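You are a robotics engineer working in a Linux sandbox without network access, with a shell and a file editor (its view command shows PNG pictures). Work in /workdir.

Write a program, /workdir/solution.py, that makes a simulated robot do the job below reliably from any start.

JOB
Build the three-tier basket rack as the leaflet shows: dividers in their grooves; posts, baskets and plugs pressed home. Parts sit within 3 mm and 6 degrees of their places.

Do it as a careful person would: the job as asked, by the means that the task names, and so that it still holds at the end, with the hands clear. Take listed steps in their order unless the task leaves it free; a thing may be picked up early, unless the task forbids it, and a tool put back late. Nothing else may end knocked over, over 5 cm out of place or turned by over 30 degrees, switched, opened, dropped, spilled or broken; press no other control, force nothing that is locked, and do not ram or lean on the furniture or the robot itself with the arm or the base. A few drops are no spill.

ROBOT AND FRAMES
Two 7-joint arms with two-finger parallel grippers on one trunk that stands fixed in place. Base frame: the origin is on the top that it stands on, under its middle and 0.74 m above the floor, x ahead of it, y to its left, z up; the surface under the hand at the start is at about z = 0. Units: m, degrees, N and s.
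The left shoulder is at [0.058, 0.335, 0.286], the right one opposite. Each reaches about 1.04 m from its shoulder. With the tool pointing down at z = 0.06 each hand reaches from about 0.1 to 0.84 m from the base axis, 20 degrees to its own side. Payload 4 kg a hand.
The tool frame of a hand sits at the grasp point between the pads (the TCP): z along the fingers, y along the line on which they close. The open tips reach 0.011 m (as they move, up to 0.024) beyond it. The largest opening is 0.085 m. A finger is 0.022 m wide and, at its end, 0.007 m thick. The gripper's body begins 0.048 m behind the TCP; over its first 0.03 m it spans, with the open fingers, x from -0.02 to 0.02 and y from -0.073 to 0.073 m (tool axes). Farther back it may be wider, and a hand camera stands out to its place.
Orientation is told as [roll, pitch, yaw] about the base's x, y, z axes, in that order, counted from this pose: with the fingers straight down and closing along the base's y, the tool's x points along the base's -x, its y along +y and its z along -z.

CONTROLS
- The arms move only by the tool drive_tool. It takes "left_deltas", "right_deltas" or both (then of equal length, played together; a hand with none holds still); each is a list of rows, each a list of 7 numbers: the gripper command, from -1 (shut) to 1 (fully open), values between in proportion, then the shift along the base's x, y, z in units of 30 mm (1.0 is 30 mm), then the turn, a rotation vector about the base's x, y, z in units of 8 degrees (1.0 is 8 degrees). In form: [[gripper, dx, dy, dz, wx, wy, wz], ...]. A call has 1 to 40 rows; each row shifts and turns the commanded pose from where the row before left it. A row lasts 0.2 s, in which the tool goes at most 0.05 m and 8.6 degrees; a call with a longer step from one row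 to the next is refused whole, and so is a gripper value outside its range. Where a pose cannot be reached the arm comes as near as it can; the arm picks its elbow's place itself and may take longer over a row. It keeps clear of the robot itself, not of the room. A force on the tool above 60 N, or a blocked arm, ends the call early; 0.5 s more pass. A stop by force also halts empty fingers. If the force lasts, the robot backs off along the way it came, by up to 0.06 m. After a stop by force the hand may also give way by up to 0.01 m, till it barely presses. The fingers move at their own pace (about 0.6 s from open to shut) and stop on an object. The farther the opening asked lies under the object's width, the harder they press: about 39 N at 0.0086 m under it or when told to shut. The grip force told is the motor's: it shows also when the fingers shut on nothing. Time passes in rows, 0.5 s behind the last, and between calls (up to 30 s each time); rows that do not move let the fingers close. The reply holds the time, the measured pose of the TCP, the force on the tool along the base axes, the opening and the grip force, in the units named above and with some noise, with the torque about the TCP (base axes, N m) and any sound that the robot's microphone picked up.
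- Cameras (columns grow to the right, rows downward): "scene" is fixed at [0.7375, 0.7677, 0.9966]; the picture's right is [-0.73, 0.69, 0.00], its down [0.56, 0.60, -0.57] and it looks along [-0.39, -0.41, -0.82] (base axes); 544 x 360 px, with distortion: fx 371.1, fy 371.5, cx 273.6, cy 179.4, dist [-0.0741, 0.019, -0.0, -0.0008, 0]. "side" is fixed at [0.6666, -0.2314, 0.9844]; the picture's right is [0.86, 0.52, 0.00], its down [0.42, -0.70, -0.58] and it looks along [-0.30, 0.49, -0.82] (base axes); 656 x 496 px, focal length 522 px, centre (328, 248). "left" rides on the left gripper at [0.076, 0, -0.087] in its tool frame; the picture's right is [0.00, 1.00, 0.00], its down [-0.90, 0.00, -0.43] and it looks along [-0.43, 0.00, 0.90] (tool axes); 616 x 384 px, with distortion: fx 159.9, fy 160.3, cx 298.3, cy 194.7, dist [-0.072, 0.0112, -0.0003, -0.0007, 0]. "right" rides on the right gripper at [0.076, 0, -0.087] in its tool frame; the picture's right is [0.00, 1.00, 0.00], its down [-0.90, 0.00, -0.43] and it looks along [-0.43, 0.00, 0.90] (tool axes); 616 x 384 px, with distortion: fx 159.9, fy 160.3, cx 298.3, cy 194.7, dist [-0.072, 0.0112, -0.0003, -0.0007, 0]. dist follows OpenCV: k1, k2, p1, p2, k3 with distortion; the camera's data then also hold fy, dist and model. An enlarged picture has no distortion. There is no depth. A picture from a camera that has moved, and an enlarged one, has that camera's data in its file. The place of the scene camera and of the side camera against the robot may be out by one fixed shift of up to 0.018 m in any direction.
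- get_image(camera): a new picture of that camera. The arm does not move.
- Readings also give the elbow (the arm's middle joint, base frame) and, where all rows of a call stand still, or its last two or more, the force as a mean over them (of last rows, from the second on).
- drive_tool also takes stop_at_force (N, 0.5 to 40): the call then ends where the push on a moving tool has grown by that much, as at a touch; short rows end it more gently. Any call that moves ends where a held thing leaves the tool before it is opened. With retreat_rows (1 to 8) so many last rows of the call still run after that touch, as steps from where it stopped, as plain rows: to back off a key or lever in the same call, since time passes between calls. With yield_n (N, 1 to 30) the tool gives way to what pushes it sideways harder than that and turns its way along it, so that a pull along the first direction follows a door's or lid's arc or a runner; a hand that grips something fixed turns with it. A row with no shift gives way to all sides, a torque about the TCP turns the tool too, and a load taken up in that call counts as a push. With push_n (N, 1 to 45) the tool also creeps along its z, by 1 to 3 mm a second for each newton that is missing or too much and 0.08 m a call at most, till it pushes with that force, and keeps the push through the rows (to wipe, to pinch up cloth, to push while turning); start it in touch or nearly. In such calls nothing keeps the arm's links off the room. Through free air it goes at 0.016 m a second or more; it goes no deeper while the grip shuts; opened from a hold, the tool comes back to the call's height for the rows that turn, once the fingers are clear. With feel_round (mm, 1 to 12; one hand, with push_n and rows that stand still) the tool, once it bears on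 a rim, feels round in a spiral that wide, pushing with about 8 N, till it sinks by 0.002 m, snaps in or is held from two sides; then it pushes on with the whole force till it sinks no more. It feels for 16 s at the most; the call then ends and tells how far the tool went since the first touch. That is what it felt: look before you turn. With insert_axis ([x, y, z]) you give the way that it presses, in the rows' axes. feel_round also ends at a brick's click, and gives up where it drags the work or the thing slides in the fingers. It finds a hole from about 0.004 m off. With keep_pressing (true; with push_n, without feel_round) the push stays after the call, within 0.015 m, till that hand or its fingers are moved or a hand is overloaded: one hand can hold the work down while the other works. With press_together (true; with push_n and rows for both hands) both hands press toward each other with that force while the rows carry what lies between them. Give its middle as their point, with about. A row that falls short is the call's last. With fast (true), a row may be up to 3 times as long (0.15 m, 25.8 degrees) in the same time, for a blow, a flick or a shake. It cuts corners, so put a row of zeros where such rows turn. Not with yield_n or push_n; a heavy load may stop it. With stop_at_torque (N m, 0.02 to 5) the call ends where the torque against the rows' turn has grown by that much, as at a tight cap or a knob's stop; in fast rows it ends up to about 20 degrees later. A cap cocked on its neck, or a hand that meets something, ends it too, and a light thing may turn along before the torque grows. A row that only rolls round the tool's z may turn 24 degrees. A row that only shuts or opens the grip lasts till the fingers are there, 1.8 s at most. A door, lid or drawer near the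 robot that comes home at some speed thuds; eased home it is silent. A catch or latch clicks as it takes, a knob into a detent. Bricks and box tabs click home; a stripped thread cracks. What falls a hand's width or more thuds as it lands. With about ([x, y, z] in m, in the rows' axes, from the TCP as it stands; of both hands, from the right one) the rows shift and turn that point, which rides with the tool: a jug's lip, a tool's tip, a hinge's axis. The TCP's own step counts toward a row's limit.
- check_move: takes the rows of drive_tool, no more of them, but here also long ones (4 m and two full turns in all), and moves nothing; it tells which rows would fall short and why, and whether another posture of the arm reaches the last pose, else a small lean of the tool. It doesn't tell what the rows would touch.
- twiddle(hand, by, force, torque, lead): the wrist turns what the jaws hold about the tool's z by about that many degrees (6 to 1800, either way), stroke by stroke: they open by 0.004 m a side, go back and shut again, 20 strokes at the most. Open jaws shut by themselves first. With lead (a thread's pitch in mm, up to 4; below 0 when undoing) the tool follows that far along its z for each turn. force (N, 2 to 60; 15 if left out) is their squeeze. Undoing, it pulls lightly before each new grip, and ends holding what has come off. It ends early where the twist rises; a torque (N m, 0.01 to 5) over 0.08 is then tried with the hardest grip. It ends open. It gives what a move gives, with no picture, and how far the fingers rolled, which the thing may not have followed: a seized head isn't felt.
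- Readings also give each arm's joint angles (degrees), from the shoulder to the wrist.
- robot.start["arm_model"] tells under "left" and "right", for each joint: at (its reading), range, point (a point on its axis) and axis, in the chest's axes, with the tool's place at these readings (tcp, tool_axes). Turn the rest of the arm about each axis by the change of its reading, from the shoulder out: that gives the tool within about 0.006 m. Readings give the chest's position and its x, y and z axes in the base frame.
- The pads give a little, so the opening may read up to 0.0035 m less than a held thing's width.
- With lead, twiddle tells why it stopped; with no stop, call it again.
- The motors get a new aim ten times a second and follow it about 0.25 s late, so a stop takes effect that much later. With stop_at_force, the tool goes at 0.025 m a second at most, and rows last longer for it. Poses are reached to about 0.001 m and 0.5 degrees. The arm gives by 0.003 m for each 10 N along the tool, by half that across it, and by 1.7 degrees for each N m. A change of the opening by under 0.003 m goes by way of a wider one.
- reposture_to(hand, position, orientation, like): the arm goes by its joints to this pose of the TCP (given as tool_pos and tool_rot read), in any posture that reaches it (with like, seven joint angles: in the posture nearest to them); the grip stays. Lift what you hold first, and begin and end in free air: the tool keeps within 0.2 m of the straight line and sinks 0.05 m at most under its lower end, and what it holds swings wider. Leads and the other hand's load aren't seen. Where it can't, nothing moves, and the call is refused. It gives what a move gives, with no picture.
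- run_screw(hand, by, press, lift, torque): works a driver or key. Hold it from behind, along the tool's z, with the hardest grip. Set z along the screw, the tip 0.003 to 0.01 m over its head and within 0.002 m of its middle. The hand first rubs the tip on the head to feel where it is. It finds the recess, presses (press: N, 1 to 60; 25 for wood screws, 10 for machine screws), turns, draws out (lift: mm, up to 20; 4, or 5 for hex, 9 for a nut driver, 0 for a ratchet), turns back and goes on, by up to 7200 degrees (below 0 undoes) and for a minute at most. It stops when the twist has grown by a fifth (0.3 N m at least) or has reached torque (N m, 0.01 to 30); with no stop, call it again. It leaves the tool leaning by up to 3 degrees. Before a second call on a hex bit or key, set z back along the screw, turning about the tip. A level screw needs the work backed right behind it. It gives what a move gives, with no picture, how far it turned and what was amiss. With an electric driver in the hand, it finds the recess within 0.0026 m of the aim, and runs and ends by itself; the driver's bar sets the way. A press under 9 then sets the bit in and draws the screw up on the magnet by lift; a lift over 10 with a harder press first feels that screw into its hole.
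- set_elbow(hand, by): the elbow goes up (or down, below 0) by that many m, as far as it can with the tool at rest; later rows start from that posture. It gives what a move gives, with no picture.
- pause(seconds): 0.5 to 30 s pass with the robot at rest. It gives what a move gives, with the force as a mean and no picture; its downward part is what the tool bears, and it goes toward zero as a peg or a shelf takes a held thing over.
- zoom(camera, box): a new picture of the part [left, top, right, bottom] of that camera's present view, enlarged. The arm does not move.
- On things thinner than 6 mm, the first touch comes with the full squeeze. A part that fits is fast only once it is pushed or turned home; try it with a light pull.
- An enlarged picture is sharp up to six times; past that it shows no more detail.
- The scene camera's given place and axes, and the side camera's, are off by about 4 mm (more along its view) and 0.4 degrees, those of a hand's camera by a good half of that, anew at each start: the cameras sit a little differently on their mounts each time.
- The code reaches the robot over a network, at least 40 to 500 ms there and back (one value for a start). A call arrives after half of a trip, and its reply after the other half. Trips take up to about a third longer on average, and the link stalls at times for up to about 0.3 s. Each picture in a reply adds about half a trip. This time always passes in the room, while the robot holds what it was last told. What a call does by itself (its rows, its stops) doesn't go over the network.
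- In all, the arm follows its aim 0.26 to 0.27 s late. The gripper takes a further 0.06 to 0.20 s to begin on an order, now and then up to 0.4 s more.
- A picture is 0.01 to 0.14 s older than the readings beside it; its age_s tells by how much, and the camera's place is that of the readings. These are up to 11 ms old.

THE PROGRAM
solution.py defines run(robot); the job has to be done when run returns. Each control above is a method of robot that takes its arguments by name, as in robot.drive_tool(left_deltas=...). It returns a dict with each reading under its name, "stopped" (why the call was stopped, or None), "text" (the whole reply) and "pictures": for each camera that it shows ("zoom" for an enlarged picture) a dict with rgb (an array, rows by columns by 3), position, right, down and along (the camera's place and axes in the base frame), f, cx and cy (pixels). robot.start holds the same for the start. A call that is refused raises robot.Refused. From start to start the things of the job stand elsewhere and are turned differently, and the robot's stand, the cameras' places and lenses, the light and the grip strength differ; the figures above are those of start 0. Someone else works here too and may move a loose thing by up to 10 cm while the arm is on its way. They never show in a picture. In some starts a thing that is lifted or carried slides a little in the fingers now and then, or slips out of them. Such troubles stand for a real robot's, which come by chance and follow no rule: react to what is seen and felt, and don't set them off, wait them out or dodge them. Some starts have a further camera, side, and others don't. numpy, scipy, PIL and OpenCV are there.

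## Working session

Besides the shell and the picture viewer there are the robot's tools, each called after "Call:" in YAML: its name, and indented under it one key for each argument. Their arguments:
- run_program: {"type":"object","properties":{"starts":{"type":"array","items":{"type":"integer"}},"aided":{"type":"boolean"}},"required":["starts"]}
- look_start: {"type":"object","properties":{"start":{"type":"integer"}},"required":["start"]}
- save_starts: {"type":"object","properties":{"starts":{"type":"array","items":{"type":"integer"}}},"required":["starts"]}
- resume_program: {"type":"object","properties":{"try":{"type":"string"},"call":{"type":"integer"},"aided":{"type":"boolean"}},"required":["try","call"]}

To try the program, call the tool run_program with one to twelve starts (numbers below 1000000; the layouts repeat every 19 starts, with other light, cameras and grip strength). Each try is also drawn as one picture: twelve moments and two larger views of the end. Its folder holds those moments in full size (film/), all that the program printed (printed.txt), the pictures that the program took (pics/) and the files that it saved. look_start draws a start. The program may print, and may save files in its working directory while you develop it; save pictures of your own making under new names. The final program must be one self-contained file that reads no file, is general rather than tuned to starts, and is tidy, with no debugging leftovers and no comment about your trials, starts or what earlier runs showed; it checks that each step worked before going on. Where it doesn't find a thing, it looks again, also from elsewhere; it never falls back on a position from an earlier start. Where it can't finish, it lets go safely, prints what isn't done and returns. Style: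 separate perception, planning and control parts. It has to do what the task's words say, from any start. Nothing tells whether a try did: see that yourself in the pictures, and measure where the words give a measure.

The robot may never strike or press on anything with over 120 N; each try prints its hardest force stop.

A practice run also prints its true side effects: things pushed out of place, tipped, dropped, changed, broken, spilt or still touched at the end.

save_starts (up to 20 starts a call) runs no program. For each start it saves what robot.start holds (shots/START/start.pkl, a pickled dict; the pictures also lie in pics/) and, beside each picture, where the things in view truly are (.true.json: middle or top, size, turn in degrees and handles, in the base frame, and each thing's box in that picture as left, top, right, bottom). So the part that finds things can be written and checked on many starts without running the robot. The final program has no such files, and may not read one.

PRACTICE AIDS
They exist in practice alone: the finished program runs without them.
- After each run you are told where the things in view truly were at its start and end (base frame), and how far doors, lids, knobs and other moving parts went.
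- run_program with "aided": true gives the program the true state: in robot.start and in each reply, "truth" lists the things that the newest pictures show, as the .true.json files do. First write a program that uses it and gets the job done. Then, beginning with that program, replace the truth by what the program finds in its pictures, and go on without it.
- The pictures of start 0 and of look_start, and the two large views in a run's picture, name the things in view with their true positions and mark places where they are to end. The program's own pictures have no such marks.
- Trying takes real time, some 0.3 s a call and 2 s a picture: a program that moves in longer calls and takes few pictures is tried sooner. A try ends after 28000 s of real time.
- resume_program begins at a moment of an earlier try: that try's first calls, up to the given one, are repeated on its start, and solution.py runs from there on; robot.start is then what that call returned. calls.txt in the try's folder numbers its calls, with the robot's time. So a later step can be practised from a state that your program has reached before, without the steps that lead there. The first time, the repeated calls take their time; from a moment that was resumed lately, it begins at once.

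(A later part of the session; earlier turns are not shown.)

```bash
cd /workdir && cat src/25_edges.py
```

```text
# --- Posts, plugs and dividers: found and measured by their outlines ---

def _lathe(*profile):
    angles = np.arange(36) * np.pi / 18
    return np.array([(r * np.cos(a), r * np.sin(a), z) for r, z in profile for a in angles])


def _plate(*corners):
    return np.array([(i * x, j * 0.0012, z) for x, z in corners for i in (-1, 1) for j in (-1, 1)])


def _slot(x):
    half = ((-0.0028, 0.0086), (-0.0014, 0.0103), (0.0014, 0.0103), (0.0028, 0.0086))
    return np.array([(x + i * dx, 0, -0.031 + i * dz) for i in (1, -1) for dx, dz in half])


# Each part as convex pieces, and the marks on it: closed lines, with the sides from which they are seen.
PIECES = {
    "post": [_lathe((0.00745, 0), (0.00845, -0.002), (0.00845, -0.0933)),
             _lathe((0.00665, -0.0933), (0.00665, -0.103), (0.0054, -0.105))],
    "plug": [_lathe((0.0087, 0), (0.0101, -0.0028), (0.0101, -0.0117)),
             _lathe((0.0066, -0.0117), (0.0066, -0.0203), (0.0051, -0.023))],
    "divider": [_plate((0.0613, -0.013), (0.0572, -0.0455), (0.0545, -0.049)), _plate((0.014, 0), (0.0195, -0.013))],
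}
MARKS = {
    "post": [(_lathe((0.00645, 0)), [(0, 0, 1)])],
    "plug": [],
    "divider": [(_slot(x), [(0, 1, 0), (0, -1, 0)]) for x in (np.arange(8) - 3.5) * 0.0126],
}


def outline(view, kind, pose, count, whole=False):
    """About so many points (base frame) on the edges that a part shows, each with a second one farther along its edge.
    Unless the whole is asked for, points outside the picture or behind its screens are left out."""
    loops = []
    for piece in PIECES[kind]:
        points = transform(pose, piece)
        loops.append(points[_hull(view.project(points))])
    eye = transform(inverse(pose), view.pose[:3, 3])
    marks = [transform(pose, line) for line, faces in MARKS[kind] if (np.array(faces) @ unit(eye - line[0])).max() > 0.35]
    corners = [view.project(loop) for loop in loops + marks]
    lengths = [np.linalg.norm(np.roll(loop, -1, 0) - loop, axis=1) + 1e-9 for loop in corners]
    spacing = sum(map(np.sum, lengths)) / count
    in_front = (0, 1) if kind == "divider" else (int(eye[2] < PIECES[kind][0][:, 2].min()),)
    pairs = []
    for i, (loop, length) in enumerate(zip(loops + marks, lengths)):
        ends = np.cumsum(length)
        along = np.arange(spacing / 2, ends[-1], spacing)
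        k = np.searchsorted(ends, along)
        sides = (np.roll(loop, -1, 0) - loop)[k]
        spots = loop[k] + (1 - (ends[k] - along) / length[k])[:, None] * sides
        pixels = view.project(spots)
        shown = whole | view.shows(spots)
        for j in in_front if i < len(loops) else ():
            shown &= (j == i) | ~_inside(pixels, corners[j], 1.0)
        pairs.append(np.stack([spots, spots + 0.001 * unit(sides)], 1)[shown])
    return np.concatenate(pairs)


def in_picture(view, pairs):
    """The pixels of an outline's points, and the normals of its edges there."""
    pixels = view.project(pairs)
    return pixels[..., 0, :], unit((pixels[..., 1, :] - pixels[..., 0, :])[..., ::-1] * (1, -1))


def edge_image(view, blur):
    """For each pixel: twice the direction of its edge as a vector no longer than 1, and the edge's strength."""
    if blur not in view.edges:
        rgb = cv2.GaussianBlur(view.rgb.astype(np.float32), (0, 0), blur)
        total = rgb.sum(2, keepdims=True) + 45
        tones = np.concatenate([np.log(total), rgb @ np.float32([[4, -2], [0, 4], [-4, -2]]) / total], 2)
        gx, gy = (cv2.Sobel(tones, -1, *order, scale=blur / 8) for order in ((1, 0), (0, 1)))
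        xx, yy, xy = (gx * gx).sum(2), (gy * gy).sum(2), (gx * gy).sum(2)
        floor = 0.012 ** 2 + 4 * np.median(xx + yy)
        view.edges[blur] = np.dstack([(xx - yy) / (xx + yy + floor), 2 * xy / (xx + yy + floor), np.sqrt(xx + yy)]).astype(np.float32)
    return view.edges[blur]


def _doubled(normals):
    return np.stack([normals[..., 0] ** 2 - normals[..., 1] ** 2, 2 * normals[..., 0] * normals[..., 1]], -1)


def _agreement(view, blur, pixels, normals):
    """How well edges with these normals lie at each set of pixels: 1 at best, 0 by chance."""
    return (sample(edge_image(view, blur), pixels)[..., :2] * _doubled(normals)).sum(-1).mean(-1)


def _blur_for(view, place, length):
    """The blur (px) that evens out so many m at a place."""
    pixels = length * view.focal[0] / np.linalg.norm(place - view.pose[:3, 3])
    return float(2.0 ** np.clip(np.round(np.log2(pixels)), 0, 3))


def _nearest_edges(view, pixels, normals, reach):
    """For each pixel, how far along its normal the best edge lies, and how clear that edge is (0 to 1)."""
    steps = np.arange(-reach - 0.5, reach + 0.6, 0.5)
    found = sample(edge_image(view, 1.0), pixels[:, None] + steps[:, None] * normals[:, None])
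    clear, strength = (found[..., :2] * _doubled(normals)[:, None]).sum(-1)[:, 1:-1], found[..., 2]
    before, here, after = strength[:, :-2], strength[:, 1:-1], strength[:, 2:]
    merit = np.maximum(clear, 0) * here ** 0.3 * ((here >= before) & (here > after)) / (1 + (steps[1:-1] / reach) ** 2)
    at = np.arange(len(pixels)), merit.argmax(1)
    bend = np.maximum(2 * here[at] - before[at] - after[at], 1e-9)
    return steps[1:-1][at[1]] + np.clip(0.25 * (after[at] - before[at]) / bend, -0.5, 0.5), np.where(merit[at] > 0, clear[at], 0)


@dataclass
class Fit:
    """A pose that fits a part's outline; support is the share of the outline that was seen there."""
    pose: np.ndarray
    support: float
    merit: float


class Matcher:
    """Fits a part to views. The part may be off its guess by the doubt: shifts and turns (rad) in a frame."""

    def __init__(self, views, kind, guess, doubt, frame=None):
        self.views, self.kind, self.doubt = views, kind, np.array(doubt, float)
        self.frame = pose_of(middle_of(kind, guess)) if frame is None else frame
        self.local = inverse(self.frame) @ guess

    def _pose(self, x):
        return nudged(self.frame, x * self.doubt) @ self.local

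    def _outlines(self, x, count):
        """The views that show the part at x, each with its outline there."""
        outlines = [(view, outline(view, self.kind, self._pose(x), count)) for view in self.views]
        return [(view, pairs) for view, pairs in outlines if len(pairs) > count / 4]

    def _edges(self, x, reach):
        """For the outlines at x: the gaps (px) to the pictures' edges, how clear those are, and how x changes the gaps."""
        nearby = [self._pose(x + step) @ inverse(self._pose(x)) for step in 0.01 * np.eye(6)]
        for view, pairs in self._outlines(x, 140):
            pixels, normals = in_picture(view, pairs)
            moves = np.stack([view.project(transform(other, pairs[:, 0])) - pixels for other in nearby], 2) / 0.01
            yield *_nearest_edges(view, pixels, normals, reach), np.einsum("pkd,pk->pd", moves, normals)

    def _starts(self, count, samples):
        """Places within the doubt where the blurred edges agree best, some way apart."""
        tries = np.random.default_rng(0).uniform(-2.2, 2.2, (samples, 6)) * np.linspace(0, 1, samples)[:, None] ** 0.25
        steps = tries * self.doubt
        turns = self.frame[:3, :3] @ Rotation.from_rotvec(steps[:, 3:]).as_matrix()
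        scores, shifts = -0.01 * (tries ** 2 * (self.doubt > 0)).sum(1), []
        for view, pairs in self._outlines(np.zeros(6), 70):
            moved = transform(inverse(self.frame), pairs) @ turns.transpose(0, 2, 1)[:, None]
            pixels, normals = in_picture(view, moved + transform(self.frame, steps[:, :3])[:, None, None])
            blur = _blur_for(view, self.frame[:3, 3], 0.12 * self.doubt[:3].max())
            scores = scores + _agreement(view, blur, pixels, normals) / len(self.views)
            shifts.append(((pixels - pixels[0]) * normals[0]).sum(2) / blur)
        starts = []
        while shifts and len(starts) < count and np.isfinite(scores.max()):
            best = scores.argmax()
            starts.append(tries[best])
            scores[np.hstack([shift - shift[best] for shift in shifts]).std(1) < 1.2] = -np.inf
        return starts

    def refine(self, x=np.zeros(6), reaches=(6, 4, 2.5, 2)):
        for reach in reaches:
            rows = list(self._edges(x, reach))
            if not rows:
                return Fit(self._pose(x), 0.0, 0.0)
            gaps, clear, slopes = (np.concatenate(column) for column in zip(*rows))
            step = np.zeros(6)
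            for width in (reach / 1.5, reach / 2.5, reach / 3.5, reach / 3.5):
                weights = 0.3 * clear / (1 + ((gaps - slopes @ step) / width) ** 2) ** 2
                step = np.linalg.solve((slopes.T * weights) @ slopes + np.eye(6), slopes.T @ (weights * gaps) - x)
            x = x + step
        support = float(np.mean(clear * np.exp(-0.5 * ((gaps - slopes @ step) / 0.9) ** 2)))
        return Fit(self._pose(x), support, support - 0.01 * float(x @ x))

    def best(self, starts=4, samples=4000, reaches=(6, 4, 2.5, 2)):
        return best_of(self.refine(x, reaches) for x in [np.zeros(6)] + self._starts(starts, samples))


def best_of(fits):
    return max(fits, key=lambda fit: fit.merit)


def likeliest(views, kind, fits):
    """Of fits in different attitudes, the one that explains most of the views' edges; each view may be a little off."""
    def evidence(view, pose):
        fit = Matcher([view], kind, pose, (0.001, 0.001, 0.001, 0.02, 0.02, 0.02)).refine()
        return (fit.support - 0.25) * len(outline(view, kind, fit.pose, 140)) / 40

    return max(fits, key=lambda fit: fit.merit + np.mean([evidence(view, fit.pose) for view in views]))


# Points that show a part's own colour.
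SKINS = {
    "post": lattice((0,), (0,), np.linspace(-0.085, -0.012, 9)),
    "plug": lattice((-0.004, 0, 0.004), (-0.004, 0, 0.004), (-0.004,)),
    "divider": np.vstack([lattice(np.linspace(-0.05, 0.05, 9), (0,), (-0.016,)), lattice((-0.008, 0, 0.008), (0,), (-0.005,))]),
}


def paleness(view):
    """1 where a pixel is white or grey, 0 where it is coloured or black."""
    rgb = cv2.GaussianBlur(view.rgb.astype(np.float32), (0, 0), 0.7)
    total = rgb.sum(2) + 20
    tint = np.hypot((rgb[..., 0] - rgb[..., 2]) / total - 0.02, 1.3 * (rgb @ np.float32([-1, 2, -1])) / total)
    return (np.clip((0.21 - tint) / 0.07, 0, 1) * np.clip((total - 70) / 50, 0, 1)).astype(np.float32)


def _edge_on(view, kind, pose):
    return kind == "divider" and abs(unit(view.pose[:3, 3] - pose[:3, 3]) @ pose[:3, 1]) < 0.2


def _wood_round(view, kind, pose):
    """The share of a part's outline that has something warmer in colour than the part beside it."""
    def warmth(pixels):
        rgb = sample(view.rgb, pixels[None])[0].astype(float)
        return (rgb[:, 0] - rgb[:, 2]) / (rgb.sum(1) + 20)

    pixels, normals = in_picture(view, outline(view, kind, pose, 200))
    own = np.median(warmth(view.project(transform(pose, SKINS[kind]))))
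    return np.mean(np.maximum(warmth(pixels + 3 * normals), warmth(pixels - 3 * normals)) > own + 0.05) if len(pixels) else 0.0


def _looks_right(view, kind, pose, pale):
    """Whether the picture has the part's colour at the pose. A divider that stands on the board also has wood round it,
    and a plug's top is no darker than what is round it."""
    on_board = lean_of(pose) < 35 and pose[2, 3] < BOARD + HEIGHT[kind] + 0.005
    if _edge_on(view, kind, pose) or (kind == "divider" and on_board and _wood_round(view, kind, pose) < 0.66):
        return False
    pixels = view.project(transform(pose, SKINS[kind]))[None]
    if kind == "plug" and lean_of(pose) < 35:
        light = view.rgb.sum(2, dtype=np.float32)
        around = view.project(transform(pose, _lathe((0.017, -0.006))))[None]
        if np.median(sample(light, pixels)) < 0.85 * np.median(sample(light, around)):
            return False
    return sample(pale, pixels).mean() > 0.45


def _peaks(view, kind, stances, area, pale):
    """Poses at which the outline agrees with the picture better than nearby, the best first."""
    tile, grain = 0.072, 0.003
    low, high = np.array(area[:2]), np.array(area[2:])
    counts = np.ceil((high - low) / tile).astype(int)
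    size = (high - low) / counts
    spots = [np.linspace(-side / 2, side / 2, 1 + int(np.ceil(side / grain))) for side in size]
    shifts, peaks = lattice(*spots, (0,)), []
    for cell, stance in itertools.product(lattice(*map(range, counts)), stances):
        pose = shifted(stance, (*(low + (cell + 0.5) * size), 0))
        if _edge_on(view, kind, pose) or not view.sees(pose[:3, 3] + shifts[::37]).any():
            continue
        likely = np.flatnonzero(sample(pale, view.project(transform(pose, SKINS[kind]) + shifts[:, None])).mean(1) > 0.35)
        if len(likely):
            pairs = outline(view, kind, pose, 60, whole=True)
            scores = np.zeros((len(spots[0]), len(spots[1])), np.float32)
            scores.flat[likely] = _agreement(view, _blur_for(view, pose[:3, 3], 0.0016),
                                             view.project(pairs[:, 0] + shifts[likely, None]), in_picture(view, pairs)[1])
            tops = np.flatnonzero((scores > 0.22) & (scores == cv2.dilate(scores, np.ones((5, 5), np.uint8))))
            peaks += [(scores.flat[i], shifted(pose, shifts[i])) for i in tops]
    return [pose for _, pose in sorted(peaks, key=lambda peak: -peak[0])]


def doubt_for(kind, pose):
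    """How far a loose part may be from where a search puts it: shifts and turns (rad) in the base's axes."""
    if lean_of(pose) > 35:
        return (0.004, 0.004, 0.007, 0.06, 0.06, 0.15 if kind == "plug" else 0.07)
    return (0.003, 0.003, 0.0007, 0, 0, 0.06 * (kind == "divider"))


def search(view, kind, stances, area, hidden_by=(), tries=36):
    """Fits of parts in one of the stances anywhere in an area (least x and y, greatest x and y), the best first.
    Places in line with the parts of hidden_by are left out."""
    pale = paleness(view)
    covers = [view.project(transform(part.pose, BASKET_HULL) if part.kind == "basket"
                           else corners_of(part.kind, part.pose, -0.001)) for part in hidden_by]
    covers = [cover[_hull(cover)] for cover in covers]
    tried, fits = [], []
    for pose in _peaks(view, kind, stances, area, pale):
        middle = middle_of(kind, pose)
        if (sum(np.linalg.norm(middle - other) < 0.022 for other in tried) >= (8 if lean_of(pose) > 35 else 3)
                or any(_inside(view.project(middle[None]), cover, 0.0)[0] for cover in covers)):
            continue
        tried.append(middle)
        fit = Matcher([view], kind, pose, doubt_for(kind, pose)).refine(reaches=(3 * _blur_for(view, middle, 0.0012), 5, 3, 2))
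        if view.shows(transform(fit.pose, SKINS[kind])).mean() > 0.6 and _looks_right(view, kind, fit.pose, pale):
            fits.append(fit)
        if len(tried) == tries:
            break
    return distinct(kind, fits)


def distinct(kind, fits):
    """The best fit at each place, the best first."""
    kept = []
    for fit in sorted(fits, key=lambda fit: -fit.merit):
        if all(np.linalg.norm(middle_of(kind, fit.pose) - middle_of(kind, other.pose)) > 0.022 for other in kept):
            kept.append(fit)
    return kept


def agreed_on(kind, fits):
    """The poses on which fits from several pictures agree, the surest first."""
    def weight(fit):
        return sum(other.support * np.exp(-0.5 * (gap_between(fit.pose, other.pose) / 0.007) ** 2)
                   for other in fits if other.support > 0.38)

    return [fit.pose for fit in distinct(kind, [replace(fit, merit=weight(fit)) for fit in fits]) if fit.merit > 0.82]


def pin_down(views, kind, pose):
    """The best fit in all views of a part that the first shows at about this pose.
    From one view neither its distance nor its lean is known, and its ends look much alike."""
    middle, length = middle_of(kind, pose), pose[:3, 0 if kind == "divider" else 2]
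    ray = unit(views[0].pose[:3, 3] - middle)
    across = unit(np.cross(ray, length))
    frame = pose_of(middle + 0.012 * ray, np.column_stack([np.cross(across, ray), across, ray]))
    doubt = (0.004, 0.003, 0.013, 0.3, 0.25, 0.03) if kind == "divider" else (0.006, 0.001, 0.013, 0, 0.4, 0.02)
    rough = Matcher(views, kind, shifted(pose, 0.012 * ray), doubt, frame).best(8, 12000, (12, 8, 5, 3, 2)).pose
    guesses = [guess for guess in (rough, flipped(kind, rough)) if kind == "plug" or lean_of(guess) < 160]
    for stance in standing(kind, 0) + lying(kind, 0)[::2] if kind == "plug" else ():
        guesses.append(shifted(stance, middle_of(kind, rough) - middle_of(kind, stance)))
    doubt = (0.003,) * 3 + (0.15 if kind == "plug" else 0.06,) * 3
    return likeliest(views, kind, [Matcher(views, kind, guess, doubt).best(3) for guess in guesses])


def looks_right_in(views, kind, pose):
    return np.mean([_looks_right(view, kind, pose, paleness(view)) for view in views]) >= 0.5


def settled(kind, pose):
    """A fitted pose, made upright if it nearly is; a lying post's or plug's with its x pointing down."""
    if lean_of(pose) < {"plug": 12, "post": 3, "divider": 3}[kind]:
        return level_pose(pose[:3, 3], yaw_of(pose))
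    if kind == "divider" or abs(pose[2, 2]) > 0.97:
        return pose
    side = unit(np.cross(UP, pose[:3, 2]))
    return pose_of(pose[:3, 3], np.column_stack([np.cross(side, pose[:3, 2]), side, pose[:3, 2]]))


def find_basket(views, colour, tops):
    """The pose of a basket that a picture shows as a whole, with its top at about one of the heights, or None."""
    sightings = [sight_basket(view, colour, guess, FREE, 30)
                 for view in views for top in tops for guess in basket_outlines(view, colour, top)]
    sightings = [sighting for sighting in sightings if sighting and rim_agrees(sighting.view, colour, sighting.pose)]
    return at_rest(max(sightings, key=lambda sighting: len(sighting.holes)).pose, tops) if sightings else None


def at_rest(pose, tops):
    """A basket's pose, made level at the nearest of the heights if it is close to that."""
    top = min(tops, key=lambda top: abs(top - pose[2, 3]))
    return level_pose((*pose[:2, 3], top), yaw_of(pose)) if lean_of(pose) < 2.5 and abs(top - pose[2, 3]) < 0.008 else pose


def fit_on_points(pose, local, points):
    """The pose shifted and turned in the level so that its local points come nearest to the points."""
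    def misfit(x):
        return (transform(nudged(pose, (x[0], x[1], 0, 0, 0, x[2])), local) - points)[:, :2].ravel() * 1000

    x = least_squares(misfit, np.zeros(3), x_scale=0.001).x
    return nudged(pose, (x[0], x[1], 0, 0, 0, x[2]))
```

```bash
cd /workdir && sed -n 1,300p src/30_planning.py
```

```text
# ======================================================================================
# Planning: the arms' kinematics, clearances and routes
# ======================================================================================

class Linkage:
    """One arm's kinematics, for many postures at a time. Joint angles are in rad."""

    def __init__(self, start, hand):
        model = start["arm_model"][hand]
        chest = pose_of(start["chest position"], np.array(start["chest axes"]).T)
        self.zero = np.radians(model["at"])
        self.limits = np.radians(model["range"])
        self.points = transform(chest, model["point"])
        self.axes = unit(np.array(model["axis"]) @ chest[:3, :3].T)
        self.tool = chest @ pose_of(model["tcp"], Rotation.from_matrix(np.array(model["tool_axes"]).T).as_matrix())
        self.shoulder = self.points[1]

    def forward(self, q):
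        """The tool's poses, and a point and the axis of each joint."""
        q = np.atleast_2d(q)
        turn, shift = np.tile(np.eye(3), (len(q), 1, 1)), np.zeros((len(q), 3))
        points, axes = np.empty((len(q), 7, 3)), np.empty((len(q), 7, 3))
        for i in range(7):
            points[:, i], axes[:, i] = turn @ self.points[i] + shift, turn @ self.axes[i]
            cross = np.cross(np.eye(3), self.axes[i])
            angle = (q[:, i] - self.zero[i])[:, None, None]
            turn = turn @ (np.eye(3) + np.sin(angle) * cross + (1 - np.cos(angle)) * (cross @ cross))
            shift = points[:, i] - turn @ self.points[i]
        poses = np.tile(np.eye(4), (len(q), 1, 1))
        poses[:, :3, :3], poses[:, :3, 3] = turn @ self.tool[:3, :3], turn @ self.tool[:3, 3] + shift
        return poses, points, axes

    def _first_guess(self, goals):
        q = np.tile(np.sign(self.zero[3]) * np.radians([0, 15, 0, 95, 0, 70, 0]), (len(goals), 1))
        _, points, _ = self.forward(q[:1])
        ahead = points[0, 5] - self.shoulder
        wrists = goals[:, :3, 3] - 0.31 * goals[:, :3, 2] - self.shoulder
        swing = np.arctan2(wrists[:, 1], wrists[:, 0]) - np.arctan2(ahead[1], ahead[0])
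        q[:, 0] = _wrapped(swing * np.sign(self.axes[0, 2]))
        poses, _, axes = self.forward(q)
        have, want = poses[:, :3, 1], goals[:, :3, 1]
        q[:, 6] = np.arctan2((np.cross(have, want) * axes[:, 6]).sum(1), (have * want).sum(1))
        return q

    def solve(self, goals, near=None):
        """Elbow-up postures for the poses, and how far (rad) each stays inside the joints' limits."""
        goals = np.reshape(goals, (-1, 4, 4))
        q = self._first_guess(goals) if near is None else np.broadcast_to(near, (len(goals), 7)).copy()
        free, open_ = [0, 1, 3, 4, 5, 6], np.arange(len(goals))
        for _ in range(40):
            poses, points, axes = self.forward(q[open_])
            twist = Rotation.from_matrix(goals[open_, :3, :3] @ poses[:, :3, :3].transpose(0, 2, 1)).as_rotvec()
            error = np.hstack([goals[open_, :3, 3] - poses[:, :3, 3], 0.3 * twist])
            jacobian = np.concatenate([np.cross(axes, poses[:, None, :3, 3] - points), 0.3 * axes], 2)[:, free]
            normal = jacobian @ jacobian.transpose(0, 2, 1) + 1e-5 * np.eye(6)
            step = np.linalg.solve(normal, jacobian @ error[..., None])[..., 0]
            step *= np.minimum(1, 0.35 / np.maximum(np.abs(step).max(1, keepdims=True), 1e-9))
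            q[np.ix_(open_, free)] += step
            open_ = open_[np.linalg.norm(error, axis=1) > 1e-4]
            if not len(open_):
                break
        if near is None:
            q = _wrapped(q)
        slack = np.minimum(q - self.limits[:, 0], self.limits[:, 1] - q)
        slack[:, 3] = np.minimum(slack[:, 3], np.abs(q[:, 3]) - np.radians(15))
        slack[:, 5] = np.minimum(slack[:, 5], np.sign(self.zero[3]) * q[:, 5] - np.radians(5))
        slack = slack.min(1)
        slack[open_] = -1.0
        return q, slack


def _wrapped(angles):
    return (angles + np.pi) % (2 * np.pi) - np.pi


CAMERA_PLACE = (0.076, 0, -0.087)


def tip_length(opening):
    """How far the finger tips reach beyond the TCP."""
    return float(np.interp(opening, (0, 0.02, 0.042, 0.064, 0.085), (0.024, 0.024, 0.022, 0.018, 0.011)))


def finger_balls(opening):
    half, tip = opening / 2, tip_length(opening)
    side = [(0.0065, half + 0.0045, tip - 0.004, 0.0045), (0.005, half + 0.007, tip - 0.014, 0.007),
            (0.005, half + 0.007, tip - 0.026, 0.007), (0.005, half + 0.010, tip - 0.036, 0.009)]
    return np.array([(i * x, j * y, z, r) for x, y, z, r in side for i in (-1, 1) for j in (-1, 1)])


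def finger_corners(opening):
    """The corners of each finger."""
    half, tip = opening / 2, tip_length(opening)
    profile = [(half, tip), (half + 0.007, tip), (half + 0.014, tip - 0.008), (half, tip - 0.038), (half + 0.020, tip - 0.038)]
    return [np.array([(x, side * y, z) for x in (-0.011, 0.011) for y, z in profile]) for side in (-1, 1)]


def hand_screens(opening):
    """The corners of what a hand hides in pictures: its fingers, and the links behind them."""
    links = lattice((-0.02, 0.02), np.array([-1, 1]) * (opening / 2 + 0.031), (tip_length(opening) - 0.040, -0.06))
    return [finger + 0.0015 * UP for finger in finger_corners(opening)] + [links]


def palm_balls(opening):
    half, tip, knuckle = opening / 2, tip_length(opening), 0.048 + 0.15 * opening
    side = [(0.006, half + 0.017, tip - 0.049, 0.014), (0.006, (half + 0.017 + knuckle) / 2, tip - 0.070, 0.014),
            (0.006, knuckle, tip - 0.092, 0.015)]
    links = [(i * x, j * y, z, r) for x, y, z, r in side for i in (-1, 1) for j in (-1, 1)]
    body = [(0, -0.016, -0.070, 0.023), (0, 0.016, -0.070, 0.023), (0, 0, -0.098, 0.038), (0, 0, -0.125, 0.042),
            (-0.043, 0, -0.102, 0.024), (0.080, 0, -0.100, 0.027), (0.050, 0, -0.110, 0.020),
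            (0.058, -0.028, -0.155, 0.024), (0.058, 0, -0.155, 0.024), (0.058, 0.028, -0.155, 0.024)]
    wrist = [(0, 0, z, 0.046) for z in (-0.16, -0.20, -0.24, -0.28)]
    return np.array(links + body + wrist)


def arm_balls(points):
    """Balls along the upper arm and the forearm, from the joints' points of many postures."""
    shoulder, elbow, wrist = points[:, 1, None], points[:, 3, None], points[:, 5, None]
    upper = shoulder + np.linspace(0.07, 1, 14)[:, None] * (elbow - shoulder)
    fore = elbow + np.linspace(0.12, 1, 8)[:, None] * (wrist - elbow)
    return np.concatenate([upper, fore], 1), np.r_[[0.050] * 13, 0.062, [0.048] * 7, 0.056]


class Obstacles:
    """Rounded boxes, each a pose with half sizes and a rounding."""

    def __init__(self, boxes):
        self.turns = np.array([pose[:3, :3] for pose, _, _ in boxes])
        self.middles = np.array([pose[:3, 3] for pose, _, _ in boxes])
        self.halves = np.array([half for _, half, _ in boxes], float)
        self.roundings = np.array([rounding for _, _, rounding in boxes], float)

    def clearance(self, centres, radii, most=0.06):
        """The least gap of each set of balls; centres has the shape (sets, balls, 3)."""
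        gaps = np.full(len(centres), most)
        reach = np.abs(self.turns) @ self.halves[..., None]
        reach = reach[..., 0] + (self.roundings + radii.max() + most)[:, None]
        close = ((centres.min(1) < (self.middles + reach)[:, None]) & (centres.max(1) > (self.middles - reach)[:, None])).all(2)
        for i in np.flatnonzero(close.any(1)):
            out = np.abs((centres[close[i]] - self.middles[i]) @ self.turns[i]) - self.halves[i]
            distance = np.linalg.norm(np.maximum(out, 0), axis=2) + np.minimum(out.max(2), 0)
            gaps[close[i]] = np.minimum(gaps[close[i]], (distance - radii).min(1) - self.roundings[i])
        return gaps


def boxes_of(part):
    return [(part.pose @ pose_of(middle), half, rounding) for middle, half, rounding in SOLIDS[part.kind]]


@dataclass
class Hold:
    """A way to hold a part: the tool's pose in the part's frame, the opening to come with and the one to expect.
    With some the finger tips first feel for the surface; some serve only to pass the part to the other hand."""
    pose: np.ndarray
    opening: float
    width: float
    cost: float
    feels: bool = False
    passing: bool = False


@dataclass
class Load:
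    """A held part, its pose in the tool frame, its hold, and how often there was cause to doubt that pose."""
    part: Part
    pose: np.ndarray
    hold: Hold
    doubts: int = 0


class Workshop:
    """What is known to stand in the room, and the places where parts stood before they were taken."""

    def __init__(self):
        self.ground = Part("ground", pose_of(BOARD * UP), fitted=True)
        self.parts = [self.ground]
        self.fixtures = list(ROOM)
        self.vacant = []

    def add(self, part):
        """Adds a part that stands as it was laid out, with what it stands on."""
        self.parts.append(part)
        if part.colour == "blue":
            self.parts += [Part("leg", part.pose @ pose_of(socket), fitted=True) for socket in SOCKETS]
            self.fixtures += [(shifted(pose, part.pose[:3, 3]), half, rounding) for pose, half, rounding in ROUND_KIT]
        elif part.kind in ("post", "divider"):
            self.parts.append(Part(f"{part.kind} holder", part.pose, fitted=True))

    def missing(self, kind):
        return COUNT[kind] - sum(part.kind == kind for part in self.parts)

    def loose(self, kind, colour=""):
        return [part for part in self.parts if (part.kind, part.colour) == (kind, colour) and not part.fitted]

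    def in_turn(self, kind, colour):
        """The loose parts in the order in which to take them: one that was just found, then those by a loose basket."""
        baskets = [part.pose[:3, 3] for part in self.parts if part.kind == "basket" and not part.fitted] or [self.middle]
        return sorted(self.loose(kind, colour), key=lambda part: (
            not (part.examined or part.fallen), np.linalg.norm(baskets - part.pose[:3, 3], axis=1).min()))

    def stands(self, kind):
        """The vacant places where such a part can stand."""
        return [place for place in self.vacant if place.kind == kind and lean_of(place.pose) < 2]

    def basket(self, colour):
        return next((part for part in self.parts if part.colour == colour), None)

    @property
    def open_baskets(self):
        """The baskets that can be looked into: the loose ones, and the uppermost of the rack."""
        baskets = [part for part in self.parts if part.kind == "basket"]
        uppermost = max((part for part in baskets if part.fitted), key=lambda part: part.pose[2, 3])
        return [part for part in baskets if part is uppermost or not part.fitted]

    @property
    def bulky(self):
        """The known parts that could be taken for others, or hide them."""
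        return [part for part in self.parts if part.kind in (*COUNT, "leg")]

    @property
    def middle(self):
        return self.basket("blue").pose[:3, 3]

    def is_free(self, place):
        return not any(part.kind in ("post", "divider", "plug", "leg") for part in self.near(place, 0.001))

    def near(self, place, distance):
        """The parts that come within the distance of a place."""
        ball = np.reshape(place, (1, 1, 3))
        return [part for part in self.parts if Obstacles(boxes_of(part)).clearance(ball, np.zeros(1), 0.1)[0] < distance]


@dataclass
class Trip:
    """The terms of a route: the hand's opening and load, the gap to keep, and how far ahead the tool may swing."""
    opening: float
    load: Load
    margin: float
    farthest: float = np.inf


@dataclass
class Planner:
    """Finds postures and routes for one arm that keep clear of the room and of the other arm.
    shunned holds the tool poses with which a step has failed."""
    linkage: Linkage
    workshop: Workshop
    other_arm: list = ()
    other_parked: list = ()
    shunned: list = field(default_factory=list)

    def alone(self):
        """The planner as it will be once the other arm is parked."""
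        return replace(self, other_arm=self.other_parked)

    def body(self, q, opening):
        """The arm and its hand as obstacles for the other arm."""
        poses, points, _ = self.linkage.forward(q)
        centres, radii = arm_balls(points)
        hand = np.vstack([finger_balls(opening), palm_balls(opening)])
        balls = zip([*centres[0], *transform(poses[0], hand[:, :3])], [*radii + 0.015, *hand[:, 3]])
        return [(pose_of(centre), (0, 0, 0), radius) for centre, radius in balls] + [self._column()]

    def _column(self):
        x, y, z = self.linkage.shoulder
        return pose_of((x, y, z / 2)), (0, 0, z / 2), 0.056

    def _obstacles(self, without, extra=()):
        boxes = [box for part in self.workshop.parts if part not in without for box in boxes_of(part)]
        return Obstacles([*boxes, *self.workshop.fixtures, *self.other_arm, *extra])

    def clearance(self, q, opening, load=None, touching=(), fingers=True):
        """The least gap for each posture. The fingers and the load may come near the parts in touching."""
        poses, points, _ = self.linkage.forward(q)
        held = [load.part] if load else []

        def gaps(balls, without):
            centres = balls[:, :3] @ poses[:, :3, :3].transpose(0, 2, 1) + poses[:, None, :3, 3]
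            upper, radii = arm_balls(points)
            to_arm = np.linalg.norm(centres[:, :, None] - upper[:, None, :10:2], axis=3) - radii[0]
            return np.minimum(self._obstacles(without, [self._column()]).clearance(centres, balls[:, 3]),
                              (to_arm.min(2) - balls[:, 3]).min(1))

        least = np.minimum(self._obstacles(held).clearance(*arm_balls(points)) + 0.004, gaps(palm_balls(opening), held))
        if fingers:
            least = np.minimum(least, gaps(finger_balls(opening), held + list(touching)))
        if load:
            balls = BALLS[load.part.kind].copy()
            balls[:, :3] = transform(load.pose, balls[:, :3])
            least = np.minimum(least, gaps(balls, held + list(touching)))
        return least

    def has_sight(self, poses, target):
        """For each tool pose, whether no part stands between the hand's camera and the target."""
        eyes = (poses @ np.r_[CAMERA_PLACE, 1])[:, None, :3]
        beside = [self.workshop.ground] + self.workshop.near(target, 0.012)
        rays = eyes + np.linspace(0, 0.92, 40)[:, None] * (target - eyes)
        return self._obstacles(beside).clearance(rays, np.full(40, 0.008), 0.01) > 0

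    def _stations(self, q, sideways):
```

```bash
cd /workdir && sed -n 301,600p src/30_planning.py
```

```text
        """Postures above, beyond and beside the tool's place at q."""
        pose = self.linkage.forward(q)[0][0]
        outward = unit((pose[:3, 3] - self.linkage.shoulder) * (1, 1, 0))
        shifts = [0 * outward, 0.08 * outward, 0.18 * outward, (0.12, 0, 0)] + [by * np.cross(UP, outward) for by in sideways]
        goals = [shifted(pose, rise * UP + shift) for rise in (0, 0.05, 0.11, 0.19, 0.29, 0.40) for shift in shifts
                 if (rise or np.any(shift)) and pose[2, 3] + rise < 0.62]
        postures, slack = self.linkage.solve(np.array(goals), near=q)
        return postures[slack > 0.02]

    def _leg_is_clear(self, a, b, ends, trip):
        share = np.linspace(0, 1, 2 + int(np.degrees(np.abs(b - a)[:6].sum() + np.abs(b - a)[6] / 3) / 2.0))
        postures = a + share[:, None] * (b - a)
        places = self.linkage.forward(postures)[0][:, :3, 3]
        from_a, from_b = (np.linalg.norm(places - places[i], axis=1) for i in (0, -1))
        needed = np.minimum(trip.margin, np.minimum(ends[0] + 0.1 * from_a, ends[1] + 0.1 * from_b) - 0.002)
        return places[:, 0].max() < trip.farthest and all(
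            (self.clearance(postures[some], trip.opening, trip.load) >= needed[some]).all() for some in (slice(None, None, 5), slice(None)))

    def route(self, start, goal, opening, load=None):
        """Postures to pass from start to goal, the goal included, or None. If it can, a load stays over the work."""
        ends = np.array([start, goal])
        trips = [Trip(opening, load, 0.022), Trip(opening, load, 0.012)]
        if load:
            trips.insert(0, Trip(opening, load, 0.022, max(*self.linkage.forward(ends)[0][:, 0, 3] + 0.02, self.workshop.middle[0] + 0.15)))
        if self._leg_is_clear(start, goal, self.clearance(ends, opening, load), trips[0]):
            return [goal]
        for trip, sideways in itertools.product(trips, ((), (-0.2, -0.08, 0.08, 0.2))):
            route = self._search(np.vstack([ends] + [self._stations(q, sideways) for q in ends]), trip)
            if route:
                return route
        return None

    def _search(self, nodes, trip):
        """The cheapest clear way through the postures, from the first to the second. A load is kept low."""
        gaps, places = self.clearance(nodes, trip.opening, trip.load), self.linkage.forward(nodes)[0][:, :3, 3]
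        usable = {1, *np.flatnonzero((gaps > trip.margin) & (places[:, 0] < trip.farthest))}
        steps = np.abs(nodes[:, None] - nodes[None])
        cost = steps.max(2) + 0.15 * steps.sum(2) + 0.3 + (1.5 * places[:, 2] if trip.load else 0)
        queue, settled = [(0.0, 0.0, (0,))], set()
        while queue:
            _, so_far, path = heapq.heappop(queue)
            at = path[-1]
            if at in settled or (at and not self._leg_is_clear(nodes[path[-2]], nodes[at], gaps[[path[-2], at]], trip)):
                continue
            if at == 1:
                return [nodes[i] for i in path[1:]]
            settled.add(at)
            for i in usable - settled:
                heapq.heappush(queue, (so_far + cost[at, i] + (cost[i, 1] if i != 1 else 0), so_far + cost[at, i], path + (i,)))
        return None

    def shun_cost(self, goals):
        """A cost for tool poses close to those with which a step has failed."""
        costs = np.zeros(len(goals))
        for pose in self.shunned:
            alike = (np.einsum("nij,ij->n", goals[:, :3, :3], pose[:3, :3]) - 1) / 2 > np.cos(np.radians(40))
            costs += 3.0 * (alike & (np.linalg.norm(goals[:, :3, 3] - pose[:3, 3], axis=1) < 0.025))
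        return costs

    def rate_approaches(self, goals, retreats, opening, load=None, touching=(), final_opening=None):
        """For tool poses that are reached in a straight line from goal + retreat: the postures at the
        line's start and a margin (m), below 0 where the line is out of reach or not clear."""
        goals = np.asarray(goals)
        retreats = np.broadcast_to(retreats, (len(goals), 3))
        postures, slack = self.linkage.solve(shifted(goals, retreats))
        margin = np.full(len(goals), 0.03)
        q = postures.copy()
        for share in (1.0, 0.0, 0.33, 0.66):
            alive = np.flatnonzero((slack > np.radians(2.5)) & (margin > 0))
            if not len(alive):
                break
            q[alive], here = self.linkage.solve(shifted(goals[alive], share * retreats[alive]), near=postures[alive])
            slack[alive] = np.minimum(slack[alive], here)
            near = [self.workshop.ground, *touching] if share < 1 else ()
            margin[alive] = np.minimum(margin[alive], self.clearance(q[alive], opening, load, near))
            if final_opening is not None:
                margin[alive] = np.minimum(margin[alive], self.clearance(q[alive], final_opening, load, near))
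        return postures, np.minimum(margin, (np.degrees(slack) - 2.5) * 0.002)


def by_corner(corner, pitch, width):
    """The tool pose with this pitch at which the fingers' lowest edge lies at the corner."""
    return tool_pose(corner, 0, pitch) @ pose_of((0.011 * np.sign(pitch), 0, -tip_length(width)))


def by_end(depth, pitch, width):
    """The tool pose with this pitch at which the fingers reach so far down from a short part's upper end."""
    return by_corner((0.006 * np.sign(pitch) * np.cos(np.radians(2 * pitch)), 0, -depth), pitch, width)


PITCHES = (0, -10, 10, -18, 18, -25, 25, -32, 32, -40, 40)


def upright_holds(kind):
    if kind == "post":
        return [Hold(tool_pose((0, 0, -0.021), 0, pitch), 0.031, 0.017, abs(pitch + 6) / 25) for pitch in PITCHES]
    if kind == "divider":
        return [Hold(tool_pose((0, 0, -0.001), 0, pitch), 0.022, 0.0025, abs(pitch) / 25) for pitch in PITCHES]
    if kind == "plug":
        return [Hold(by_end(0.0108, pitch, 0.020), opening, 0.020, abs(pitch) / 12 + (0.040 - opening) / 0.006)
                for opening in (0.040, 0.030) for pitch in PITCHES]
    return [Hold(tool_pose((0, 0.0660, -0.010), yaw, pitch), 0.044, 0.0245, abs(pitch) / 12)
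            for yaw in (0, 180) for pitch in PITCHES[:7]]


def fallen_holds(kind):
    """A lying part is held with the finger tips down at the surface, one that leans or stands on its head by an end
    or edge. A post can be taken aslant at its top, so that a turn stands it up; all other holds leave the part's top
    free for the other hand."""
    def aslant(radius, along, slant):
        corner = (radius - 0.0012, 0, along - radius * np.sin(np.radians(2 * slant)))
        return tool_pose(corner, 0, -slant) @ pose_of((0.011 * np.sign(90 - slant), 0, -tip_length(2 * radius)))

    def across(side, roll, pitch):
        depth = 0.001 + 0.018 * abs(np.sin(np.radians(roll)))
        return pose_of((0.045, 0, -0.031), turned("x", 90 * side + roll)) @ by_end(depth, pitch, 0.036)

    def passing(pose, width, cost=0.0, feels=True):
        return Hold(pose, width + 0.014, width, 2.0 + cost, feels, True)

    holds = []
    if kind == "post":
        holds += [Hold(aslant(POST_RADIUS, along, slant), 0.031, 0.017, abs(slant - 40) / 25 - 40 * (along + 0.018), True)
                  for along in (-0.018, -0.036) for slant in (40, 28, 55)]
        holds += [passing(aslant(POST_RADIUS, along, slant), 0.017, abs(slant - 90) / 40)
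                  for along in (-0.066, -0.078, -0.090) for slant in (90, 65, 115, 140)]
    elif kind == "plug":
        holds += [passing(aslant(PLUG_RADIUS, along, slant), 0.0132, abs(slant - 90) / 12)
                  for along, slant in ((-0.026, 90), (-0.0135, 72), (-0.0405, 103))]
        holds += [passing(pose_of(-PLUG_HEIGHT * UP, turned("y", 180)) @ by_end(0.009, pitch, 0.013), 0.0132, abs(pitch) / 12, False)
                  for pitch in PITCHES]
    elif kind == "divider":
        holds += [passing(across(side, roll, pitch), 0.036 * np.cos(np.radians(roll)), (abs(roll) + abs(pitch)) / 15)
                  for side in (-1, 1) for roll, pitch in ((0, 0), (0, -22), (0, 22), (-10, 0), (10, 0), (-20, 0), (20, 0), (-30, 0), (30, 0))]
        holds += [passing(tool_pose((x, 0, -0.031), 0, pitch) @ pose_of(-tip_length(0) * UP), 0.0025, 0.5, False)
                  for x, pitch in [(0.042, pitch) for pitch in range(0, 211, 30)] + [(0.015, 150), (0.015, 180), (0.015, 210)]]
    return holds + [replace(hold, pose=hold.pose @ level_pose((0, 0, 0), 180)) for hold in holds]


HOVER = {"post": 0.072, "divider": 0.072, "plug": 0.050, "basket": 0.065}


def margin_cost(margins):
    return np.where(margins > 0.0015, 4.0 * np.maximum(1 - margins / 0.016, 0) ** 2 + 1.5 * (1 - margins / 0.03) ** 2, np.inf)


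def rate_seats(planner, load, seats):
    """Every way to set a load into one of the seats: the part's poses, the postures above them and their costs."""
    kind = load.part.kind
    poses = np.concatenate([seat @ symmetries_of(kind) for seat in seats])
    receivers = [part for part in planner.workshop.parts if part.fitted]
    postures, margins = planner.alone().rate_approaches(
        poses @ inverse(load.pose), HOVER[kind] * UP, load.hold.width, load, receivers, load.hold.opening)
    return poses, postures, margin_cost(margins)


def plan_seat(planner, posture, load, seats):
    """The cheapest way to one of the seats: which seat, the part's pose in it and the posture above it; or None."""
    poses, postures, costs = rate_seats(planner, load, seats)
    costs = costs + 0.4 * np.abs(postures - posture).max(1) + planner.shun_cost(poses @ inverse(load.pose))
    i = np.argmin(costs)
    return (i * len(seats) // len(poses), poses[i], postures[i]) if np.isfinite(costs[i]) else None


@dataclass
class Grasp:
    """How an arm takes a part: the turn that suits the part's frame to the hold, and whence the tool comes."""
    part: Part
    hold: Hold
    turn: np.ndarray
    retreat: np.ndarray
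    posture: np.ndarray
    cost: float

    @property
    def pose(self):
        return self.part.pose @ self.turn @ self.hold.pose


def _ways_out(goals, part, offered):
    """Whence the tool comes to each of its poses at a part: from behind it, or from above, in the plane of the pads."""
    if offered:
        return -0.05 * goals[:, :3, 2]
    return HOVER[part.kind] * unit(UP - goals[:, :3, 1] * goals[:, 2, 1, None])


def _spares_surface(goals, part, hold):
    """At which of the tool's poses the fingers reach no lower than the part does."""
    fingers = np.vstack(finger_corners(hold.opening) + finger_corners(hold.width))
    return (goals[:, 2, :3] @ fingers.T).min(1) + goals[:, 2, 3] > corners_of(part.kind, part.pose)[:, 2].min() - 0.001


def plan_grasp(planner, posture, part, seats, offered=False):
    """The cheapest grasp with which this arm can also set the part into one of the seats, or pass it on; or None.
    An offered part is one that the other hand holds out."""
    touching = [part] + [other for other in planner.workshop.parts if other.kind == f"{part.kind} holder" and not part.fallen]
    best = None
    for hold in upright_holds(part.kind) + (fallen_holds(part.kind) if lean_of(part.pose) > 12 and not offered else []):
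        turns = symmetries_of(part.kind)
        turns = turns[offered | _spares_surface(part.pose @ turns @ hold.pose, part, hold)]
        if not len(turns) or (best and best.cost < hold.cost + 1.0):
            continue
        goals = part.pose @ turns @ hold.pose
        retreats = _ways_out(goals, part, offered)
        postures, margins = planner.rate_approaches(shifted(goals, 0.008 * hold.feels * UP), retreats, hold.opening, None, touching)
        costs = (hold.cost + margin_cost(margins) + 0.3 * np.abs(postures - posture).max(1) + planner.shun_cost(goals)
                 + 2.0 * ~planner.has_sight(shifted(goals, retreats), part.pose[:3, 3]))
        if np.isfinite(costs).any() and not hold.passing:
            _, at_seats, seat_costs = rate_seats(planner, Load(part, inverse(hold.pose), hold), seats)
            costs += (seat_costs + 0.4 * np.abs(postures[:, None] - at_seats).max(2)).min(1)
        i = np.argmin(costs)
        if costs[i] < (best.cost if best else np.inf):
            best = Grasp(part, hold, turns[i], retreats[i], postures[i], costs[i])
    return best


MEETING_PLACES = ((0.40, 0.0, 0.30), (0.42, 0.12, 0.27), (0.40, -0.10, 0.30))


def plan_offer(giver, taker, giver_posture, taker_posture, load, seats):
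    """A tool pose and posture in which one hand holds out its load so that the other can take it to a seat; or None."""
    kind = load.part.kind
    poses = np.array([pose_of(place, turn) for place in MEETING_PLACES for turn in Rotation.random(700, random_state=0).as_matrix()])
    gives = poses @ inverse(load.pose)
    postures, slack = giver.linkage.solve(gives)
    good = np.flatnonzero(slack > 0.15)
    good = good[giver.clearance(postures[good], load.hold.opening, load) > 0.025]
    takes = poses[good, None] @ symmetries_of(kind)[::1 if kind == "divider" else 6] @ upright_holds(kind)[0].pose
    ease = taker.linkage.solve(takes)[1].reshape(takes.shape[:2]).max(1)
    facing = (gives[good] - takes[:, 0])[:, :3, 2] @ unit(taker.linkage.shoulder - giver.linkage.shoulder)
    merits = np.minimum(np.minimum(slack[good], ease), 0.5) + 0.2 * facing - giver.shun_cost(gives[good])
    workshop = copy(taker.workshop)
    for i in good[np.argsort(-merits)[:12]]:
        offered = replace(load.part, pose=poses[i])
        workshop.parts = [offered if part is load.part else part for part in taker.workshop.parts]
        planner = replace(taker, workshop=workshop, other_arm=giver.body(postures[i], load.hold.opening))
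        if plan_grasp(planner, taker_posture, offered, seats, True) and giver.route(giver_posture, postures[i], load.hold.width, load):
            return gives[i], postures[i]
    return None


def plan_press(planner, posture, place, retreat, touching):
    """The cheapest way to bring a shut finger's tip down on a place: cost, tool pose and posture above it; or None."""
    options = lattice(range(0, 360, 30), (0, -12, 12, -24, 24))
    goals = np.array([level_pose(place, yaw) @ by_corner((0, 0.0035, 0), pitch, 0) for yaw, pitch in options])
    postures, margins = planner.rate_approaches(goals, retreat, 0.0, None, touching)
    costs = np.abs(options[:, 1]) / 24 + margin_cost(margins) + 0.5 * np.abs(postures - posture).max(1)
    i = np.argmin(costs)
    return (costs[i], goals[i], postures[i]) if np.isfinite(costs[i]) else None


def search_pattern(kind, seat, doubts):
    """Level offsets at which to feel for a seat: the aim itself and, the more it is in doubt, places round it."""
    if kind == "divider":
        return [across * seat[:3, 1] for across in (0, 0.002, -0.002, 0.004, -0.004)[:1 + 2 * doubts]]
    rings = [(0, 0)] + [(0.0032, angle) for angle in (0, 180, 60, 240, 120, 300)] + [(0.0056, angle) for angle in range(30, 360, 60)]
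    return [turned("z", angle) @ (radius, 0, 0) for radius, angle in rings[:1 if kind == "basket" else 1 + 6 * doubts]]


def plan_look(planner, posture, lens, target, distance, slant, bearing, opening, load=None, wrist=None):
    """A clear tool pose and posture from which the camera has the target ahead of the fingers, or None.

    The camera stands about so far from the target, slant degrees off the vertical, toward the bearing
    (degrees from +x; None leaves it free). wrist is the angle wished for the last joint."""
    options = []
    for yaw, extra, more, off in itertools.product(range(0, 360, 20), (0, 0.05, 0.11), (0, 14, 28), (0, 17)):
        tool = tool_pose((0, 0, 0), yaw, 25 - off - slant - more)
        sight = tool[:3, :3] @ turned("y", off) @ lens[:3, 2]
        aside = 0 if bearing is None else abs((yaw - bearing) % 360 - 180)
        options.append((shifted(tool, target - (distance + extra) * sight - tool[:3, :3] @ lens[:3, 3]),
                        extra / 0.06 + more / 14 + aside / 20 + abs(25 - off - slant - more) / 60 + 1.5 * (off == 0)))
    poses, costs = map(np.array, zip(*[option for option in options if option[1] < 7]))
    postures, slack = planner.linkage.solve(poses)
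    costs = costs + 0.5 * np.abs(postures - posture).max(1) + np.where(slack > 0.06, 0, np.inf)
    costs += 3.0 * ~planner.has_sight(poses, target)
    if wrist is not None:
        costs += np.abs(np.degrees(postures[:, 6]) - wrist) / 20
    for batch in np.array_split(np.argsort(costs), 12):
        good = batch[(planner.clearance(postures[batch], opening, load) > 0.028) & np.isfinite(costs[batch])]
        if len(good):
            return poses[good[0]], postures[good[0]]
    return None
```

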